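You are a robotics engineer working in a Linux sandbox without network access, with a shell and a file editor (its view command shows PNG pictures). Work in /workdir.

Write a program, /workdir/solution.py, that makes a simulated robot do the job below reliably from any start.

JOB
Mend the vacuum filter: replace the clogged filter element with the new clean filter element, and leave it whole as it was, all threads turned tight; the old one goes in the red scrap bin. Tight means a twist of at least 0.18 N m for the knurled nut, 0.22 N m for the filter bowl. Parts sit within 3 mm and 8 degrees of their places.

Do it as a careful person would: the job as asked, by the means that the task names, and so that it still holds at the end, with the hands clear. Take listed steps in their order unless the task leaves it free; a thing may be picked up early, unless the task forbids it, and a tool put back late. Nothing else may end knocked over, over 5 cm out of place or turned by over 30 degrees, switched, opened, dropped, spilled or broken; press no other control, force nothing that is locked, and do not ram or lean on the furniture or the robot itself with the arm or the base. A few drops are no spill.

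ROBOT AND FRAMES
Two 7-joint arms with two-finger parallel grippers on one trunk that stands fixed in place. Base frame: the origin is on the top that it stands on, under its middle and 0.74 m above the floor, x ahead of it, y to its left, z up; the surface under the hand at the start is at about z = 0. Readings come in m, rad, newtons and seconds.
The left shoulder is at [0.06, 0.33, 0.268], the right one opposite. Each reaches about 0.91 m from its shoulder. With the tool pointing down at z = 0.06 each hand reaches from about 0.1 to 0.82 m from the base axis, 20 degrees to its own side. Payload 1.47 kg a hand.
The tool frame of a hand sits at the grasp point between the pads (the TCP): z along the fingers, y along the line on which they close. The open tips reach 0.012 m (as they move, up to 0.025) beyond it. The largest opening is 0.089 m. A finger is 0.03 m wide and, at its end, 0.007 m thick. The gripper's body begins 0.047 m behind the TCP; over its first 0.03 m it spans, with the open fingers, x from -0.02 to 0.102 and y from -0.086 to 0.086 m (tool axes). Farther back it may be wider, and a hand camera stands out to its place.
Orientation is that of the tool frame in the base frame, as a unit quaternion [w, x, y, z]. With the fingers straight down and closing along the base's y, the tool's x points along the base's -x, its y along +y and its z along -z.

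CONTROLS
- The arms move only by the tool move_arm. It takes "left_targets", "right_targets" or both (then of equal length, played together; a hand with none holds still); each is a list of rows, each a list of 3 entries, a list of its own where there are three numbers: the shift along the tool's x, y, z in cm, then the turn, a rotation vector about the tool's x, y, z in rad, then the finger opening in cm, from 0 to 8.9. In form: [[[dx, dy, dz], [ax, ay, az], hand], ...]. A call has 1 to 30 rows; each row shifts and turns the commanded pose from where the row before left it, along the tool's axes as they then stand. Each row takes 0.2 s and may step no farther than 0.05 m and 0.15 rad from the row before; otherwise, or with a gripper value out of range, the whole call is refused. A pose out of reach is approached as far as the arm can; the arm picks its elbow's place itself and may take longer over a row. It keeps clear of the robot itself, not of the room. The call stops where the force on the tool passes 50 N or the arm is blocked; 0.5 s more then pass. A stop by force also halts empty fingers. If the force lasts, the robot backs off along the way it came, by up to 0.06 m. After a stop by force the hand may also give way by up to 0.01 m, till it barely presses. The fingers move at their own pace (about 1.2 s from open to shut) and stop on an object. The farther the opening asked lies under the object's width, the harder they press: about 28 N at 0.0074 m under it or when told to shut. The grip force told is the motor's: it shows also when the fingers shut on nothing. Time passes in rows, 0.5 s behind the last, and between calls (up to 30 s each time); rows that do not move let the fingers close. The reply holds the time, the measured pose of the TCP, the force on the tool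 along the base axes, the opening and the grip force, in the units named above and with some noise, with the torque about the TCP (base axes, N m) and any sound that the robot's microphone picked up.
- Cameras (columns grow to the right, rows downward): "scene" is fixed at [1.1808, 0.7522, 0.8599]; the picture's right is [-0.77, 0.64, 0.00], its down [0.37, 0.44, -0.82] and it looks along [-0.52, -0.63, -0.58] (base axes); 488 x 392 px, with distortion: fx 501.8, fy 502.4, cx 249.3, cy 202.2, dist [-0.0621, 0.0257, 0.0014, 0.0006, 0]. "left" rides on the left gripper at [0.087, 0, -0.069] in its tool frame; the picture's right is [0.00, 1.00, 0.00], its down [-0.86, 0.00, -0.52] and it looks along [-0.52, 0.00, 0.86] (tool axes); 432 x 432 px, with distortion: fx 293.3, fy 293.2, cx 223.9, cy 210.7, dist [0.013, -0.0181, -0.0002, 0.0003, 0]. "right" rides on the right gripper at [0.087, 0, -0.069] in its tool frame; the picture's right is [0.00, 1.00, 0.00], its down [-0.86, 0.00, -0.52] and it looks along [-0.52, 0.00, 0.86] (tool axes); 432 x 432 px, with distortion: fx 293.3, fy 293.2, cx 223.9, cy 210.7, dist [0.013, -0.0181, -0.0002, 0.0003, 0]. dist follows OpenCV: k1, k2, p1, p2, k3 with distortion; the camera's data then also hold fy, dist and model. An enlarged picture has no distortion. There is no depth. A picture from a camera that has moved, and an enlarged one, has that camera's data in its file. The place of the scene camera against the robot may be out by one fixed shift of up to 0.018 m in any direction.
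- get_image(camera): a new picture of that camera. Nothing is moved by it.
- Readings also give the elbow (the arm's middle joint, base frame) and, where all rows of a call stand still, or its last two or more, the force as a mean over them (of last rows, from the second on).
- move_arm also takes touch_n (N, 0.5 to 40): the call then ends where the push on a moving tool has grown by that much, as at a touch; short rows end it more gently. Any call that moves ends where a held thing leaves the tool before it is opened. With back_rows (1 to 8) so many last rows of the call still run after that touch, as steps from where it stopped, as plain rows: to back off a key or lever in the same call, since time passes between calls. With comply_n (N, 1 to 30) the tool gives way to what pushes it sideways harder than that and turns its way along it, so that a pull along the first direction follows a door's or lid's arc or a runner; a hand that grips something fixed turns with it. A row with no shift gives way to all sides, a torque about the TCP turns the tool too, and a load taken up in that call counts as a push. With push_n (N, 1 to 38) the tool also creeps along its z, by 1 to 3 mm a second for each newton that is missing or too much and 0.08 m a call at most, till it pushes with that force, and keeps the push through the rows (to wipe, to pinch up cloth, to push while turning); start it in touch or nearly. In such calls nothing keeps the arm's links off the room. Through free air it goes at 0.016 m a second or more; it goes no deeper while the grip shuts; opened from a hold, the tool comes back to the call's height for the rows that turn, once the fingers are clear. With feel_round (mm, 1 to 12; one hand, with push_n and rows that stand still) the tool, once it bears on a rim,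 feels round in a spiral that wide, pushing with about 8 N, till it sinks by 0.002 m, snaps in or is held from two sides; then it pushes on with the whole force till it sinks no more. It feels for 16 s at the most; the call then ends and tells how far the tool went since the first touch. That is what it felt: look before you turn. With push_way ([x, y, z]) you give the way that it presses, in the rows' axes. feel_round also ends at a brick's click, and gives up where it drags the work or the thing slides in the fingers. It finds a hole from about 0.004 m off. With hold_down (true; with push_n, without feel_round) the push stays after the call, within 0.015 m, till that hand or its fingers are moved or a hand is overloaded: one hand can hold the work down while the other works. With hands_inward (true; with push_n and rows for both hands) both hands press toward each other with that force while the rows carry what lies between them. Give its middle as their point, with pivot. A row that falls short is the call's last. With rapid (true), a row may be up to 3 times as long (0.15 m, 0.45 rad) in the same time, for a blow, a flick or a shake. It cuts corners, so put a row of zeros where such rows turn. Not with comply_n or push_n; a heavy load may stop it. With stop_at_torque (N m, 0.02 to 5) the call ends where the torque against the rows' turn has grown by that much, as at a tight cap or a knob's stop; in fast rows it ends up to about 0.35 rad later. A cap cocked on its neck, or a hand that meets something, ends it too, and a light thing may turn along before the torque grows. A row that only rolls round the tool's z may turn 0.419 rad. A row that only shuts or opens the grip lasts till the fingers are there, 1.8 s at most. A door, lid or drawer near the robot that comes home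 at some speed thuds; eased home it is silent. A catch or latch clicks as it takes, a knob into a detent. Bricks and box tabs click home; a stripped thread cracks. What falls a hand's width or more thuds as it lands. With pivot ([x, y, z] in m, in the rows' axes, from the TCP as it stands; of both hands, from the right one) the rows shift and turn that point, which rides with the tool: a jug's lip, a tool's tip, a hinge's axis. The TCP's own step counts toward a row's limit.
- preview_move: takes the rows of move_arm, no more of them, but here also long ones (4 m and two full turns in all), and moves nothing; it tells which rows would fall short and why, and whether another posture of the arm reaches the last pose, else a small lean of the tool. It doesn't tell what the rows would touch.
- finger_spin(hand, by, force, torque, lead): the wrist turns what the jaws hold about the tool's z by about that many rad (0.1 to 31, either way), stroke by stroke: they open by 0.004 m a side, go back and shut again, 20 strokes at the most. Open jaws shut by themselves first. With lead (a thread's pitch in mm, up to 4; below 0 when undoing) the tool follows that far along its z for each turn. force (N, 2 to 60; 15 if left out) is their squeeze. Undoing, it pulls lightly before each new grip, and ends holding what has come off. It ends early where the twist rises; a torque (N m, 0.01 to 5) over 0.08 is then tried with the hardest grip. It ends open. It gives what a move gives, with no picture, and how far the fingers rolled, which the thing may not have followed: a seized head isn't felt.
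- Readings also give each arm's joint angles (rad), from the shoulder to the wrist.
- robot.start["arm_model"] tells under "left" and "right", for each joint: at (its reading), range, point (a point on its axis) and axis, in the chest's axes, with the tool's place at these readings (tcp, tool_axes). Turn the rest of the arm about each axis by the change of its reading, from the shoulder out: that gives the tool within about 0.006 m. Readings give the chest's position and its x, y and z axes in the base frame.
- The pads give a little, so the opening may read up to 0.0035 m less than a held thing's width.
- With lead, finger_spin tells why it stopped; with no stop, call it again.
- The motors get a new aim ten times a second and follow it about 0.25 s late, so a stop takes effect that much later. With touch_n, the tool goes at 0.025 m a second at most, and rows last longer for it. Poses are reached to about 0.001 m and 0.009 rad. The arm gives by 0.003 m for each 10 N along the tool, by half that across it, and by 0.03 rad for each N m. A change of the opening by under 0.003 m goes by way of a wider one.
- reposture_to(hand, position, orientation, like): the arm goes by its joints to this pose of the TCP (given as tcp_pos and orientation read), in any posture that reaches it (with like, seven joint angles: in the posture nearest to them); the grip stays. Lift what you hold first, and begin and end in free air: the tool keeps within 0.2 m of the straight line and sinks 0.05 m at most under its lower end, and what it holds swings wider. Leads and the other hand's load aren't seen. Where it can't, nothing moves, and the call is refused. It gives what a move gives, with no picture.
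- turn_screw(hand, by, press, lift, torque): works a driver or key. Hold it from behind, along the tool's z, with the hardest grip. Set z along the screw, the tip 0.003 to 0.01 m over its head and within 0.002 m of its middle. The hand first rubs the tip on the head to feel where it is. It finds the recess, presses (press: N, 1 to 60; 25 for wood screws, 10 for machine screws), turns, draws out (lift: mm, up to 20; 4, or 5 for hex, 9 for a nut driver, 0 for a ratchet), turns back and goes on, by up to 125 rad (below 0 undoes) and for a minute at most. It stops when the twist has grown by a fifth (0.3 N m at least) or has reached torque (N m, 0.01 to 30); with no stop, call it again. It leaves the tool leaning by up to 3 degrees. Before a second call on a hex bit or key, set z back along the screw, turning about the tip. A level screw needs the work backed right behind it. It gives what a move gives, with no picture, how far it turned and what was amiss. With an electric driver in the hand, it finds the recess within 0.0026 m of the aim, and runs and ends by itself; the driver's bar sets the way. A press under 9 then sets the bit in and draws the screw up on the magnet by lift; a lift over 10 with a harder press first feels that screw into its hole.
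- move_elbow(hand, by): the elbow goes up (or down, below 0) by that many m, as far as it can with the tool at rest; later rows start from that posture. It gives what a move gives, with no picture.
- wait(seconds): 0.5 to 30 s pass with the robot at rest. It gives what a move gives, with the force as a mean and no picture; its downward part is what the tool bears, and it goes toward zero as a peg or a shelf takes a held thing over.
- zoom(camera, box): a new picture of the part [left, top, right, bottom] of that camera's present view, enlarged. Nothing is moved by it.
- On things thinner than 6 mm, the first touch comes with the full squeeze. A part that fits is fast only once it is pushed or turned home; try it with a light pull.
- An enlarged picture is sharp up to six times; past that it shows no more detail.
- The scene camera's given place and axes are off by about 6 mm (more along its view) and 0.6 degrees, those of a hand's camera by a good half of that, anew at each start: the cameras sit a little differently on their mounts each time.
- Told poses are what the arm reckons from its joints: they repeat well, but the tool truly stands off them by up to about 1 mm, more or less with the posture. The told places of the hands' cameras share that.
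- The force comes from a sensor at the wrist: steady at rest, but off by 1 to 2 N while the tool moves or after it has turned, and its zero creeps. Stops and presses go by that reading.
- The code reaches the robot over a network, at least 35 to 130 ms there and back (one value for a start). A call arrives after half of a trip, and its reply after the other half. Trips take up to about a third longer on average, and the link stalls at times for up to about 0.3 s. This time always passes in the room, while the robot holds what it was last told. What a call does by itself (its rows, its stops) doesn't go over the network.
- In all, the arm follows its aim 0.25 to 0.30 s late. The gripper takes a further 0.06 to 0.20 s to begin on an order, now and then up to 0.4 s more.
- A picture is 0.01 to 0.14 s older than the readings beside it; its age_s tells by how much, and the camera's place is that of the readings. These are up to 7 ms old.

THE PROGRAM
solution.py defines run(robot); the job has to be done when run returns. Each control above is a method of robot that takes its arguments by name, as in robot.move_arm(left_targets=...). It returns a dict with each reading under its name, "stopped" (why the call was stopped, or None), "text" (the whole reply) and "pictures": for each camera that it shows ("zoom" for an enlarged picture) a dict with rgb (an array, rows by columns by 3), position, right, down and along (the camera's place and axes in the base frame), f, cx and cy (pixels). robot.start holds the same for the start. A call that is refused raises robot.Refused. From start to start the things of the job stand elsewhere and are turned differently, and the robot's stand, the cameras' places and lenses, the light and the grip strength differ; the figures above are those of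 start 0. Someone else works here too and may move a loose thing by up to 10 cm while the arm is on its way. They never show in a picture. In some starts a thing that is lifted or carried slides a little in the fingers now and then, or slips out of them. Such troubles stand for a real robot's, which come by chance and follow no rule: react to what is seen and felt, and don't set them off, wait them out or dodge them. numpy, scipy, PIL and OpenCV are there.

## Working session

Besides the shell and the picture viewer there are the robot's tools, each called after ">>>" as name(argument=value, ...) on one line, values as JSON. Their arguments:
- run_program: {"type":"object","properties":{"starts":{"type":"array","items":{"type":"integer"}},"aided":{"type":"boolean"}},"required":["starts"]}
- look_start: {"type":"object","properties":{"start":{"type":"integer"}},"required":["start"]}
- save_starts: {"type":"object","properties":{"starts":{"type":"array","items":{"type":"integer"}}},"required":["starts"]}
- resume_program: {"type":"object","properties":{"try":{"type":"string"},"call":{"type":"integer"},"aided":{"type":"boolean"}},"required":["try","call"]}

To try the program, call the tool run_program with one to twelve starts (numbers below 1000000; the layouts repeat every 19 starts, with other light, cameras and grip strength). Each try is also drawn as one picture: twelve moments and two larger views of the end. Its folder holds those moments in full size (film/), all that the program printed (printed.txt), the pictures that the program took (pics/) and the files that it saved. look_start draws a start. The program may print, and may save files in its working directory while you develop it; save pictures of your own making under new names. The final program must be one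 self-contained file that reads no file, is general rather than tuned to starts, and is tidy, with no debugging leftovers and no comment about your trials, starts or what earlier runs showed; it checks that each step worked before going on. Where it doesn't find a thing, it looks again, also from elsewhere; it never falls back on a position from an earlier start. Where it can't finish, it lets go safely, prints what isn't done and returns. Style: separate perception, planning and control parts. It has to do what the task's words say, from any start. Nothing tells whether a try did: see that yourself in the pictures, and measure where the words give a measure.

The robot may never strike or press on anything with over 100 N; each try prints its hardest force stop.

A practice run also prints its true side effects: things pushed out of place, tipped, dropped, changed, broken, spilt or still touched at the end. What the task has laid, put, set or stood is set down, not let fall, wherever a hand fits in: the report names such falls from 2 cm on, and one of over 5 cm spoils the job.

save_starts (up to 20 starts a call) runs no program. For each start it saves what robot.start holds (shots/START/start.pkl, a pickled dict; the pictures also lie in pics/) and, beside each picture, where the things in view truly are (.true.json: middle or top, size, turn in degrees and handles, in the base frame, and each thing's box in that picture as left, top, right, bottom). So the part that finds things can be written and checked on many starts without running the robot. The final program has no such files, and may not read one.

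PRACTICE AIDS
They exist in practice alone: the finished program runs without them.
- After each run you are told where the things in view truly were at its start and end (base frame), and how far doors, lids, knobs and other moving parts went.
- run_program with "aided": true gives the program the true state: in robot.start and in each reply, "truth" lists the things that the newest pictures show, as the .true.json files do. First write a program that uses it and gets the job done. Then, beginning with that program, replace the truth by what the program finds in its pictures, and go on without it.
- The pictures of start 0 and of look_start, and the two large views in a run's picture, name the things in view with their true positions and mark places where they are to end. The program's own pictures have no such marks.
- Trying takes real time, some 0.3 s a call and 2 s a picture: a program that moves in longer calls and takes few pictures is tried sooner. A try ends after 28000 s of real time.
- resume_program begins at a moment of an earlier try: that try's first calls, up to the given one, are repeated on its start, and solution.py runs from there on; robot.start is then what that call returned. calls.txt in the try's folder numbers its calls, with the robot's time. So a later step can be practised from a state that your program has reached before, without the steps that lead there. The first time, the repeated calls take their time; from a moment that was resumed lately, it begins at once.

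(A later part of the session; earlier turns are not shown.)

```bash
cd /workdir && ls -la . src dev && wc -l src/* && cat src/00_head.py src/05_shapes.py
```

```text
.:
total 112
drwxr-xr-x  9 agent agent  4096 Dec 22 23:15 .
drwxr-xr-x 22 root  root   4096 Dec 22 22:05 ..
drwxr-xr-x  2 agent agent  4096 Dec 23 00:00 __pycache__
drwxr-xr-x  4 agent agent  4096 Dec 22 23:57 dev
drwxr-xr-x  2 agent agent  4096 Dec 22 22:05 pics
drwxr-xr-x 55 agent agent  4096 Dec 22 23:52 runs
drwxr-xr-x 21 agent agent  4096 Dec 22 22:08 shots
-rw-r--r--  1 agent agent 76524 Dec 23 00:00 solution.py
drwxr-xr-x  2 agent agent  4096 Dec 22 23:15 src
drwxr-xr-x  3 agent agent  4096 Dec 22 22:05 start0

dev:
total 15440
drwxr-xr-x 4 agent agent    4096 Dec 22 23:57 .
drwxr-xr-x 9 agent agent    4096 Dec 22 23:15 ..
-rwxr-xr-x 1 agent agent     162 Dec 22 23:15 build.sh
-rw-r--r-- 1 agent agent     335 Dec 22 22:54 data.py
-rwxr-xr-x 1 agent agent     148 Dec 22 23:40 lg.sh
-rw-r--r-- 1 agent agent    5087 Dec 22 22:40 lib0.py
-rw-r--r-- 1 agent agent     656 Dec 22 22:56 lib1.py
-rw-r--r-- 1 agent agent 1501813 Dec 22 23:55 m.png
-rw-r--r-- 1 agent agent 3329817 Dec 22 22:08 m0.png
-rw-r--r-- 1 agent agent 1587073 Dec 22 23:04 m1.png
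-rw-r--r-- 1 agent agent 3274731 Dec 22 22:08 m2.png
-rw-r--r-- 1 agent agent 3408010 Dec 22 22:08 m3.png
-rw-r--r-- 1 agent agent 2593684 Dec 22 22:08 m4.png
-rw-r--r-- 1 agent agent     747 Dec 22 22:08 mont.py
-rw-r--r-- 1 agent agent    1141 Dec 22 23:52 p1.py
-rw-r--r-- 1 agent agent     710 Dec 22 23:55 pics.py
-rw-r--r-- 1 agent agent    1089 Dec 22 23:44 res.py
drwxr-xr-x 2 agent agent    4096 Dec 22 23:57 src_v1
-rw-r--r-- 1 agent agent    1981 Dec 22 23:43 state.py
drwxr-xr-x 2 agent agent    4096 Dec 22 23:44 states
-rw-r--r-- 1 agent agent     801 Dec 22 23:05 t1.py
-rw-r--r-- 1 agent agent    1236 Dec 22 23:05 t2.py
-rw-r--r-- 1 agent agent    1508 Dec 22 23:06 t3.py
-rw-r--r-- 1 agent agent    1585 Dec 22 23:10 t4.py
-rw-r--r-- 1 agent agent    1648 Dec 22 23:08 t5.py
-rw-r--r-- 1 agent agent     833 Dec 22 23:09 t6.py
-rw-r--r-- 1 agent agent     408 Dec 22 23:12 t7.py
-rw-r--r-- 1 agent agent    1550 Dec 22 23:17 t8.py
-rw-r--r-- 1 agent agent    4224 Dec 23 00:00 wrap.py

src:
total 88
drwxr-xr-x 2 agent agent  4096 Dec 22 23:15 .
drwxr-xr-x 9 agent agent  4096 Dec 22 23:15 ..
-rw-r--r-- 1 agent agent  1688 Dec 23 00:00 00_head.py
-rw-r--r-- 1 agent agent  6790 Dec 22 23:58 05_shapes.py
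-rw-r--r-- 1 agent agent  7672 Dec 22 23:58 10_coarse.py
-rw-r--r-- 1 agent agent 10046 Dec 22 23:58 12_fine.py
-rw-r--r-- 1 agent agent 15110 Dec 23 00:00 20_planning.py
-rw-r--r-- 1 agent agent  7633 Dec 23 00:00 30_control.py
-rw-r--r-- 1 agent agent 23361 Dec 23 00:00 40_job.py
   59 src/00_head.py
  151 src/05_shapes.py
  148 src/10_coarse.py
  176 src/12_fine.py
  266 src/20_planning.py
  176 src/30_control.py
  502 src/40_job.py
 1478 total
"""Mend the vacuum filter: bowl, nut and cap off, elements changed, all put back and turned tight.

The file has four parts: the shapes of things, perception, planning and control.
Lengths are in metres and angles in radians, in the base frame unless said otherwise.
"""
from contextlib import suppress
from dataclasses import dataclass, replace
from functools import cached_property, partial
from itertools import chain, combinations, product

import cv2
import numpy as np
from scipy import ndimage
from scipy.spatial.transform import Rotation

UP = np.array([0.0, 0.0, 1.0])


def at(point, z):
    """The point at height z over or under the given one."""
    return np.array([point[0], point[1], z], float)


def unit(v):
    return v / np.maximum(np.linalg.norm(v, axis=-1, keepdims=True), 1e-12)


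def heading(angle):
    return np.stack([np.cos(angle), np.sin(angle), np.zeros_like(angle)], -1)


def about_z(angle):
    return Rotation.from_rotvec(angle * UP).as_matrix()


def wrapped(angle):
    return (angle + np.pi) % (2 * np.pi) - np.pi


def apart(a, b):
    """Level distance between points."""
    return np.linalg.norm(np.asarray(a)[..., :2] - np.asarray(b)[..., :2], axis=-1)


def grid(centre, reach, step):
    """A square of points on the table, indexed by x, then y."""
    ticks = np.arange(-round(reach / step), round(reach / step) + 1) * step
    x, y = np.meshgrid(centre[0] + ticks, centre[1] + ticks, indexing="ij")
    return np.stack([x, y, np.zeros_like(x)], -1)



def best_first(options):
    """Pairs of a merit and a choice, sorted."""
    return sorted(options, key=lambda option: -option[0])


def best_of(options):
    return best_first(options)[0]

# ======================================================================== shapes

@dataclass(frozen=True)
class Part:
    """A round part of the filter. Heights on it count from its foot."""
    name: str
    colour: str
    radius: float
    height: float
    seat: float         # height of its foot over the table when it is fitted
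    hold: float         # height on it for the middle of the pads
    rings: tuple        # circular edges: radius, height, side that shows all of it (0: both), is it an outer one
    faces: tuple        # circles on which its colour shows: radius, height
    pitch: float = 0.0
    travel: float = 0.0  # length of its thread
    tight: float = 0.0   # least twist in N m
    reversible: bool = False
    clear_match: float = 0.8    # share of its edges that shows in a good picture


BOWL = Part("filter bowl", "drab", 0.0278, 0.092, 0.042, 0.07,
            rings=((0.0278, 0.0, 0, True), (0.0278, 0.0159, 0, True),
                   (0.0261, 0.0908, 0, True), (0.0239, 0.0853, 0, False)),
            faces=((0.02, 0.005), (0.02, 0.05), (0.02, 0.09)), pitch=0.002, travel=0.006, tight=0.22, clear_match=0.6)
NUT = Part("knurled nut", "gold", 0.0126, 0.016, 0.106, 0.0135,
           rings=((0.012, 0.016, 1, True), (0.0126, 0.015, 1, True), (0.0126, 0.0048, -1, True),
                  (0.0042, 0.016, 1, False), (0.0035, 0.015, 1, False), (0.004, 0.0, -1, False)),
           faces=((0.007, 0.016), (0.011, 0.016)), pitch=0.001, travel=0.0055, tight=0.18)
CAP = Part("baffle cap", "blue", 0.02035, 0.012, 0.094, 0.0135,
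           rings=((0.02035, 0.011, 1, True), (0.02035, 0.0, -1, True), (0.0043, 0.012, 1, False),
                  (0.0178, 0.0, -1, False), (0.0035, 0.004, -1, False)),
           faces=((0.009, 0.012), (0.018, 0.012)))
NEW = Part("clean element", "drab", 0.01705, 0.056, 0.042, 0.045,
           rings=((0.01705, 0.056, 1, True), (0.01705, 0.0, -1, True),
                  (0.0077, 0.056, 1, False), (0.0077, 0.0, -1, False)),
           faces=((0.01, 0.056), (0.015, 0.056)), reversible=True)
OLD = replace(NEW, name="clogged element")

STUD_TOP = 0.113
BIN_RIM, BIN_FLOOR = 0.075, 0.003
BIN_OUTSIDE, BIN_INSIDE = (0.051, -0.085, 0.085), (0.037, -0.047, 0.071)   # half width, front, back
BIN_OUTLINES = {0.0: (0.041, -0.047, 0.075), 0.04: (0.046, -0.083, 0.079), 0.073: (0.05, -0.05, 0.084)}

SHOULDERS = {"left": np.array([0.06, 0.33, 0.268]), "right": np.array([0.06, -0.33, 0.268])}
OTHER = {"left": "right", "right": "left"}
WIDE_OPEN = 0.089
PAD, TIP = 0.013, 0.025     # middle of the pads and end of the fingers, beyond the TCP


def outside_box(points, box):
    """Signed level distance of points, given in the bin's axes, from one of its rectangles."""
    width, front, back = box
    return np.max([abs(points[..., 0]) - width, front - points[..., 1], points[..., 1] - back], 0)


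def hand_balls(gap):
    """Balls (x, y, z, radius) in the tool frame that fill the hand."""
    balls = [(0.08, 0, -0.078, 0.03), (0.04, 0, -0.085, 0.025), (0, 0, -0.07, 0.024),
             (0, 0, -0.12, 0.048), (-0.01, 0, -0.18, 0.055), (0, 0, -0.26, 0.07)]
    for side in (1, -1):
        balls += [(x, side * (gap / 2 + out), z, 0.007)
                  for x in (-0.009, 0.009) for out, z in ((0.002, 0.018), (0.005, 0.003), (0.009, -0.012))]
        balls += [(0, side * (gap / 2 + 0.012), -0.035, 0.017), (0, side * (gap / 2 + 0.024), -0.067, 0.02)]
    return np.array(balls)


def finger_depth(tilt):
    """How far the fingers reach below the TCP."""
    return TIP * np.cos(tilt) + 0.015 * abs(np.sin(tilt))


def finger_corners(gap):
    """Corners, in the tool frame, of a hull round each finger."""
    sides = ((gap / 2 - 0.005, TIP), (gap / 2 + 0.014, TIP), (gap / 2 - 0.005, -0.03), (gap / 2 + 0.055, -0.03))
    return np.array([[(x, side * y, z) for x in (-0.021, 0.021) for y, z in sides] for side in (1, -1)])


@dataclass(frozen=True, eq=False)
class Lie:
    """How a part lies: its foot, and the direction from there to its top."""
    foot: np.ndarray
    axis: np.ndarray

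    def point(self, height):
        return self.foot + height * self.axis

    def circle(self, count):
        """Unit vectors round the axis."""
        u = unit(np.cross(self.axis, np.eye(3)[np.argmin(abs(self.axis))]))
        angle = np.arange(count)[:, None] * 2 * np.pi / count
        return np.cos(angle) * u + np.sin(angle) * np.cross(self.axis, u)

    def skin(self, part):
        """Points on the part's mantle."""
        return np.concatenate([self.point(h) + part.radius * self.circle(12) for h in np.linspace(0, part.height, 3)])

    def middle(self, part):
        return self.point(part.height / 2)

    def bottom(self, part):
        """Height of the part's lowest point."""
        return self.middle(part)[2] - abs(self.axis[2]) * part.height / 2 - np.hypot(*self.axis[:2]) * part.radius

    def moved(self, shift):
        return Lie(self.foot + shift, self.axis)


def lie_about(part, middle, axis):
    return Lie(middle - axis * part.height / 2, axis)


@dataclass(frozen=True, eq=False)
class Pose:
    """A pose of the tool: its camera is on the side given by yaw, and tilt swings the fingers that way."""
    pos: np.ndarray
    yaw: float
    tilt: float = 0.0

    @cached_property
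    def axes(self):
        x = np.cos(self.tilt) * heading(self.yaw) + np.sin(self.tilt) * UP
        z = np.sin(self.tilt) * heading(self.yaw) - np.cos(self.tilt) * UP
        return np.column_stack([x, np.cross(z, x), z])

    def at(self, z):
        return replace(self, pos=at(self.pos, z))

    def moved(self, shift):
        return replace(self, pos=self.pos + shift)

    def screwed(self, centre, angle, rise):
        """Turned anticlockwise about the upright line through the centre, and raised."""
        return Pose(centre + about_z(angle) @ (self.pos - centre) + rise * UP, self.yaw + angle, self.tilt)

    def steps_to(self, other, step=0.04):
        """Poses along the way to the other one, each within one row of the last."""
        way, turn = np.linalg.norm(other.pos - self.pos), abs(other.yaw - self.yaw) + abs(other.tilt - self.tilt)
        count = max(way / step, turn / 0.145)
        if self.tilt == other.tilt == 0:    # rows that barely shift may roll faster
            count = min(count, max(way / 0.00095, turn / 0.416))
        count = max(int(np.ceil(count)), 1)
        return [Pose(self.pos + s * (other.pos - self.pos), self.yaw + s * (other.yaw - self.yaw),
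                     self.tilt + s * (other.tilt - self.tilt)) for s in np.arange(1, count + 1) / count]


def pose_with(tool_point, place, yaw, tilt=0.0):
    """The pose that brings a point of the tool frame to a place."""
    pose = Pose(place, yaw, tilt)
    return pose.moved(-pose.axes @ tool_point)
```

```bash
cd /workdir && cat src/10_coarse.py src/12_fine.py
```

```text
# ======================================================================== perception

class View:
    """A picture with its camera, and its pixels sorted by colour against the wooden table."""

    def __init__(self, picture, shift=0.0, hidden=()):
        self.rgb = np.asarray(picture["rgb"])
        self.eye = np.array(picture["position"]) + shift
        self.axes = np.array([picture[k] for k in ("right", "down", "along")], float)
        self.focal = np.array([picture["f"], picture.get("fy", picture["f"])])
        self.middle = np.array([picture["cx"], picture["cy"]])
        self.dist = picture.get("dist")
        self.clear = np.ones(self.rgb.shape[:2], np.uint8)
        for corners in hidden:
            cv2.fillConvexPoly(self.clear, cv2.convexHull(self.project(corners)[0].astype(np.int32)), 0)

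    def project(self, points):
        """Pixels and depths of points."""
        local = (points - self.eye) @ self.axes.T
        depth = np.maximum(local[..., 2], 1e-3)
        flat = local[..., :2] / depth[..., None]
        if self.dist is not None:
            r2 = np.minimum((flat ** 2).sum(-1, keepdims=True), 1.3)
            flat = flat * (1 + self.dist[0] * r2 + self.dist[1] * r2 ** 2)
        return flat * self.focal + self.middle, depth

    def shows(self, colour, points):
        """Whether each point is in sight and has that colour."""
        height, width = self.clear.shape
        u, v = np.moveaxis(np.rint(self.project(points)[0]).astype(int), -1, 0)
        inside = (u >= 0) & (u < width) & (v >= 0) & (v < height)
        u, v = np.clip(u, 0, width - 1), np.clip(v, 0, height - 1)
        return self.colours[colour][v, u] & inside & (self.clear[v, u] > 0)

    @cached_property
    def colours(self):
        rgb = cv2.GaussianBlur(self.rgb.astype(np.float32), (0, 0), 0.8)
        r, g, b = np.moveaxis(np.log(rgb + 12), -1, 0)
        warm = r - b
        yellow = 2 * g - r - b - 0.3 * (warm - 0.2)
        light = rgb.mean(-1)
        woody = (warm > 0.2) & (warm < 0.6) & (abs(yellow) < 0.07) & (light > 70)
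        wood_warm, wood_light = 0.35, 170.0
        if woody.mean() > 0.04:
            wood_warm, wood_light = np.median(warm[woody]), np.median(light[woody])
            yellow = yellow - np.median(yellow[woody])
        red = (yellow < -0.22) & (warm > 0)
        blue = (warm < wood_warm - 0.75) & (rgb[..., 2] > 0.5 * wood_light)
        dark = (light < 0.45 * wood_light) & ~red & ~blue
        wood = (warm > 0.65 * wood_warm - 0.02) & (warm < wood_warm + 0.35) & (abs(yellow + 0.02) < 0.08) & ~dark
        gold = (yellow > 0.08) & (warm > 0.45 * wood_warm) & (rgb[..., 0] > 0.45 * wood_light)
        return {"any": np.ones_like(red), "wood": wood, "red": red, "blue": blue, "dark": dark, "gold": gold,
                "drab": ~(wood | red | blue | gold)}

    def share(self, colour, points, radius):
        """How much of a square of that half width round each point has the colour."""
        pixels, depth = self.project(points)
        half = (radius * self.focal[0] / depth)[..., None]
        size = self.clear.shape[::-1]
        u0, v0 = np.moveaxis(np.clip(np.rint(pixels - half), 0, size).astype(int), -1, 0)
        u1, v1 = np.moveaxis(np.clip(np.rint(pixels + half) + 1, 0, size).astype(int), -1, 0)
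        hits, seen = (t[v1, u1] - t[v0, u1] - t[v1, u0] + t[v0, u0]
                      for t in (cv2.integral(self.colours[colour] * self.clear), cv2.integral(self.clear)))
        return hits / np.maximum(seen, 1)

    def spot(self, colour, points, radius):
        """How much each point looks like the middle of a lone spot of that colour and radius."""
        return self.share(colour, points, 0.7 * radius) - self.share(colour, points, 2.4 * radius)


def agreed(views, points, score):
    """The mean score over the views that show each point; few views count for less."""
    seen = [view.shows("any", points) for view in views]
    return sum(s * score(view) for s, view in zip(seen, views)) / (sum(seen) + 1.0)


def peaks(points, score, least, count):
    """The best separate maxima of a score."""
    found = []
    while len(found) < count and score.max() > least:
        found.append(points[np.unravel_index(score.argmax(), score.shape)])
        score = np.where(apart(points, found[-1]) < 0.03, least, score)
    return found


def bare_table(views, points):
    """Where some view sees wood on a grid of points."""
    return ndimage.binary_opening(np.any([view.shows("wood", points) for view in views], 0), np.ones((3, 3)))


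def table_top(bare):
    """The hull of the largest patch of bare table; walls are outside it."""
    patches, _ = ndimage.label(bare)
    largest = np.argwhere(patches == np.bincount(patches[bare]).argmax())
    return cv2.fillConvexPoly(np.zeros(bare.shape, np.uint8), cv2.convexHull(largest[:, ::-1].astype(np.int32)), 1)


def find_filter(views):
    """Likely places of the filter: a gold nut on a blue cap over a dark body, with bare table around."""
    points = grid((0.35, 0.0), 0.7, 0.005)
    look = agreed(views, points + 0.11 * UP, lambda view: (
        view.spot("gold", points + (NUT.seat + NUT.height) * UP, NUT.radius)
        + view.share("blue", points + 0.1 * UP, 0.02) - view.share("blue", points + 0.1 * UP, 0.05)
        + 0.5 * view.share("dark", points + 0.035 * UP, 0.03)))
    bare = bare_table(views, points).astype(float)
    island = ndimage.uniform_filter(bare, 41) - 2 * ndimage.uniform_filter(bare, 11)
    return peaks(points, look * np.clip(island / 0.45, 0.3, 1), 0.12, 3)


def find_loose(views, part, middles):
    """A score for the part standing or lying on the table with its middle at each point."""
    return agreed(views, middles, lambda view: view.spot(part.colour, middles, part.radius)
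                  * np.minimum(1, 0.2 + 2 * view.share("wood", middles, 2.5 * part.radius)))


def find_bin(views):
    """Middle and yaw of the scrap bin, or None: its outlines lie on red, with no red just beyond."""
    points = grid((0.35, 0.0), 0.8, 0.01)
    red = agreed(views, points, lambda view: view.spot("red", points + 0.035 * UP, 0.06)
                 * view.share("red", points + 0.005 * UP, 0.02))
    best, found = 0.17, None
    step, margin = 0.002, 55
    for rough in peaks(points, red, 0.08, 2):
        near = grid(rough, 0.17, step)
        layers = {z: agreed(views, near + z * UP, lambda view: 1.0 * view.shows("red", near + z * UP)
                            - view.shows("wood", near + z * UP)).astype(np.float32) for z in BIN_OUTLINES}
        for yaw in np.arange(0, 2 * np.pi, np.radians(4)):
            local = grid((0, 0), margin * step, step) @ about_z(yaw)
            fit = 0
            for z, outline in BIN_OUTLINES.items():
                outside = outside_box(local, outline)
                stencil = np.exp(-(outside / 0.008) ** 2) * np.where(outside < 0, 1.0, -0.6)
                stencil = (stencil / stencil[stencil > 0].sum()).astype(np.float32)
                fit = fit + cv2.matchTemplate(layers[z], stencil, cv2.TM_CCORR) / len(layers)
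            i, j = np.unravel_index(fit.argmax(), fit.shape)
            if fit[i, j] > best:
                best, found = fit[i, j], (near[i + margin, j + margin], yaw)
    return found


def bin_is_there(view, scrap_bin):
    """Whether the view shows red all over the place of the bin, as far as that is in sight."""
    middle, yaw = scrap_bin
    local = grid((0, 0), 0.08, 0.005)
    floor = local[outside_box(local, BIN_INSIDE) < -0.005] @ about_z(yaw).T + middle
    points = np.concatenate([floor, floor + 0.04 * UP])
    return view.shows("red", points).sum() > 4 * view.shows("wood", points).sum()


def part_edges(part, lie, eye):
    """Points on the part's visible edges, and the directions across them as the eye sees them."""
    points, tangents = [], []
    for radius, height, side, outer in part.rings:
        out = lie.circle(64 if outer else 32)
        ring = lie.point(height) + radius * out
        whole = side * ((eye - lie.point(height)) @ lie.axis) >= 0
        shown = whole | (outer & (((eye - ring) * out).sum(1) > 0))
        points.append(ring[shown])
        tangents.append(np.cross(lie.axis, out[shown]))
    toward = np.cross(np.cross(lie.axis, eye - lie.foot), lie.axis)
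    cos = part.radius / np.linalg.norm(toward)
    if cos < 0.9:
        ends = [ring[1] for ring in part.rings if ring[3]]
        heights = np.arange(min(ends) + 0.002, max(ends) - 0.001, 0.003)[:, None]
        for sin in np.sqrt(1 - cos ** 2) * np.array([1, -1]):
            out = cos * unit(toward) + sin * np.cross(lie.axis, unit(toward))
            points.append(lie.point(heights) + part.radius * out)
            tangents.append(np.tile(lie.axis, (len(heights), 1)))
    points = np.concatenate(points)
    return points, unit(np.cross(np.concatenate(tangents), points - eye))


class Edges:
    """The edges in an enlarged view of a part."""

    def __init__(self, view, part, near, blur=0.0005):
        self.view, self.part = view, part
        self.pixel = float(view.project(near)[1]) / view.focal[0]
        rgb = view.rgb.astype(np.float32) / 130
        grey = rgb.mean(-1, keepdims=True)
        tones = grey + 2 * (rgb - grey)
        self.sharp = cv2.GaussianBlur(tones, (0, 0), 1.0)
        soft = cv2.GaussianBlur(tones, (0, 0), max(1.0, blur / self.pixel))
        pixels = np.stack(np.meshgrid(*map(np.arange, rgb.shape[1::-1])), -1)
        steps = []
        for way in 1.6 * blur / self.pixel * heading(np.arange(8) * np.pi / 8)[:, :2]:
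            steps.append(np.linalg.norm(sample(soft, pixels + way) - sample(soft, pixels - way), axis=-1))
        self.contrast = np.array(steps) / (np.array(steps) + 0.2)    # across each of eight directions

    def pixels(self, points, shifts):
        """Flat pixel numbers of the points, a row for each shift."""
        view = self.view
        height, width = view.clear.shape
        lens = np.c_[view.axes[:2].T * view.focal + np.outer(view.axes[2], view.middle + 0.5), view.axes[2]]
        u, v, depth = np.float32((points - view.eye) @ lens).T[:, None] + np.float32(shifts @ lens).T[..., None]
        return np.int32(np.clip(v / depth, 0, height - 1)) * width + np.int32(np.clip(u / depth, 0, width - 1))

    def coloured(self, lie, shifts):
        faces = np.concatenate([lie.point(h) + r * lie.circle(16) for r, h in self.part.faces])
        return self.view.colours[self.part.colour].take(self.pixels(faces, shifts)).mean(1)

    def agreement(self, lie, shifts):
        """How well edges and colour agree with the lie, moved by each shift."""
        points, across = part_edges(self.part, lie, self.view.eye)
        du, dv = (self.view.project(points + 1e-4 * across)[0] - self.view.project(points)[0]).T
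        layer = np.int32(np.rint(np.arctan2(dv, du) * 8 / np.pi)) % 8 * self.contrast[0].size
        return self.contrast.take(self.pixels(points, shifts) + layer).mean(1) + 0.25 * self.coloured(lie, shifts)

    def nearest(self, points, across, reach):
        """For each point the offset of the likeliest edge within reach, and its strength from 0 to 1."""
        half = int(np.ceil(reach / self.pixel)) + 2
        ticks = np.arange(-half, half + 1) * self.pixel
        line = sample(self.sharp, self.view.project(points[:, None] + ticks[:, None] * across[:, None])[0])
        step = np.linalg.norm(line[:, 2:] - line[:, :-2], axis=-1)
        before, here, after = step[:, :-2], step[:, 1:-1], step[:, 2:]
        crest = here * ((here >= before) & (here > after))
        best = np.arange(len(points)), (crest / (crest + 0.3) * np.exp(-(ticks[2:-2] / reach) ** 2)).argmax(1)
        between = 0.5 * (after - before)[best] / np.maximum((2 * here - before - after)[best], 1e-4)
        strength = crest[best] ** 2 / (crest[best] ** 2 + 0.06 ** 2)
        return ticks[2:-2][best[1]] + np.clip(between, -1, 1) * self.pixel, strength


def sample(image, pixels):
    return cv2.remap(image, np.float32(pixels), None, cv2.INTER_LINEAR, borderMode=cv2.BORDER_REPLICATE)


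def search(pictures, lie, shifts):
    """The best agreement of the pictures with the lie, moved by one of the shifts, and the lie moved so."""
    score = np.mean([edges.agreement(lie, shifts) for edges in pictures], 0)
    return score.max(), lie.moved(shifts[score.argmax()])


FIXED, FREE = 1e-5, 1.0


def refine(pictures, lie, expected, slack, frame=np.eye(3)):
    """A match from 0 to 1, and the lie fitted to the edges.

    slack tells how far it may shift along, then turn about, the frame's axes from the expected lie.
    Of several pictures, each may be a little out of place.
    """
    part, count = pictures[0].part, len(pictures)
    slack = np.r_[slack, [0.001 if count > 1 else FIXED] * 3 * count]
    spring = np.kron(np.eye(2 + count), frame.T) * (0.001 / slack)[:, None]
    errors = np.zeros((count, 3))
    for reach in (0.003, 0.002, 0.0015, 0.0012, 0.001, 0.0008, 0.0008, 0.0008)[count == 1:]:
        found = []
        for edges, error, own in zip(pictures, errors, np.eye(count)):
            points, across = part_edges(part, lie.moved(error), edges.view.eye)
            found.append((np.hstack([across, np.cross(points - lie.middle(part), across), np.kron(own, across)]),
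                          *edges.nearest(points, across, reach)))
        rows, offset, strength = map(np.concatenate, zip(*found))
        back = np.r_[expected.middle(part) - lie.middle(part), np.cross(lie.axis, expected.axis), -errors.ravel()]
        change = np.zeros(len(slack))
        for _ in range(3):
            weight = np.sqrt(strength / (1 + ((offset - rows @ change) / (0.3 * reach)) ** 2))
            change = np.linalg.lstsq(np.vstack([rows * weight[:, None], spring]),
                                     np.r_[offset * weight, spring @ back], rcond=None)[0]
        lie = lie_about(part, lie.middle(part) + change[:3], Rotation.from_rotvec(change[3:6]).apply(lie.axis))
        errors += change[6:].reshape(count, 3)
    coloured = np.mean([edges.coloured(lie, error[None]) for edges, error in zip(pictures, errors)])
    return np.mean(strength * (abs(offset) < 0.0005)) * (0.5 + 0.5 * coloured), lie


def fit_near(view, part, guess, reach, unsure=0.0):
    """Match and lie of a part that lies much as guessed, within reach of that place; its height may be unsure."""
    pictures = [Edges(view, part, guess.middle(part))]
    level = grid((0, 0), reach, 0.001).reshape(-1, 3)
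    depths = np.unique([-unsure, 0, unsure])
    _, lie = search(pictures, guess, np.concatenate([level + d * unit(guess.foot - view.eye) for d in depths]))
    return refine(pictures, lie, guess, [FREE, FREE, max(unsure, FIXED), FIXED, FIXED, 0.05])


def fit_on_stud(view, part, stud):
    """Match and lie of a part that sits at some height on the filter."""
    guess = Lie(at(stud, part.seat), UP)
    pictures = [Edges(view, part, guess.point(part.height))]
    shifts = np.array(list(product((-0.001, 0, 0.001), (-0.001, 0, 0.001), np.arange(-0.001, 0.016, 0.0007))))
    play = FIXED if part.pitch else 0.002
    return refine(pictures, search(pictures, guess, shifts)[1], guess, [play, play, FREE, FIXED, FIXED, FIXED])


def fit_held(view, part, expected, tool_axes):
    """Match and lie of a part between the fingers, where it may have slid or swung."""
    pictures = [Edges(view, part, expected.point(part.height))]
    ticks = np.arange(-0.012, 0.0121, 0.001)
    shifts = np.array([(x, 0, z) for x, z in product(ticks, ticks + 0.005)]) @ tool_axes.T
    slack = [0.003, 0.001, 0.003, FIXED, FIXED, FIXED]
    straight = refine(pictures, search(pictures, expected, shifts)[1], expected, slack, tool_axes)
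    slack[4], fits = FREE, [straight]
    for swing in (0.0, -0.15, 0.15, -0.35, 0.35):
        axis = Rotation.from_rotvec(swing * tool_axes[:, 1]).apply(expected.axis)
        _, guess = search(pictures, Lie(expected.point(part.hold) - part.hold * axis, axis), shifts)
        match, lie = refine(pictures, guess, guess, slack, tool_axes)
        if match > straight[0] + 0.05 and lie.axis @ expected.axis < np.cos(0.035):
            fits.append((match, lie))
    return best_of(fits)


def fit_anyhow(views, part, middle):
    """Match and lie of a part near that middle: on the table on an end or its side, or else anyhow."""
    pictures = [Edges(view, part, middle, 0.0009) for view in views]
    level = grid((0, 0), 0.012 + 0.2 * part.height, 0.002).reshape(-1, 3)
    spacing = 0.005 / max(part.radius, part.height / 2)

    def guesses(lean, heights):
        """The best few lies with that lean, on the table or with the middle at one of the heights."""
        found = []
        for way in np.linspace(0, 2 * np.pi, int(2 * np.pi * np.sin(lean) / spacing) + 1, endpoint=False):
            lie = lie_about(part, at(middle, 0), np.sin(lean) * heading(way) + np.cos(lean) * UP)
            rises = np.unique(np.maximum([0, *heights], -lie.bottom(part)))
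            found.append(search(pictures, lie, np.concatenate([level + z * UP for z in rises])))
        return best_first(found)[:3]

    resting = best_of(refine(pictures, lie, lie, [FREE, FREE, FIXED, FIXED, FIXED, FREE])
                      for lean in (0, np.pi / 2, np.pi) for _, lie in guesses(lean, []))
    if resting[0] > part.clear_match:
        return resting
    leans = np.linspace(0, np.pi, 2 * round(np.pi / 2 / spacing) + 1)
    found = [guess for lean in leans[leans < (1.6 if part.reversible else 3.2)]
             for guess in guesses(lean, middle[2] + np.linspace(-0.014, 0.014, 5))]
    match, lie = best_of(refine(pictures, lie, lie, [FREE] * 6) for _, lie in best_first(found)[:20])
    return (match, lie) if match > resting[0] + 0.06 else resting
```

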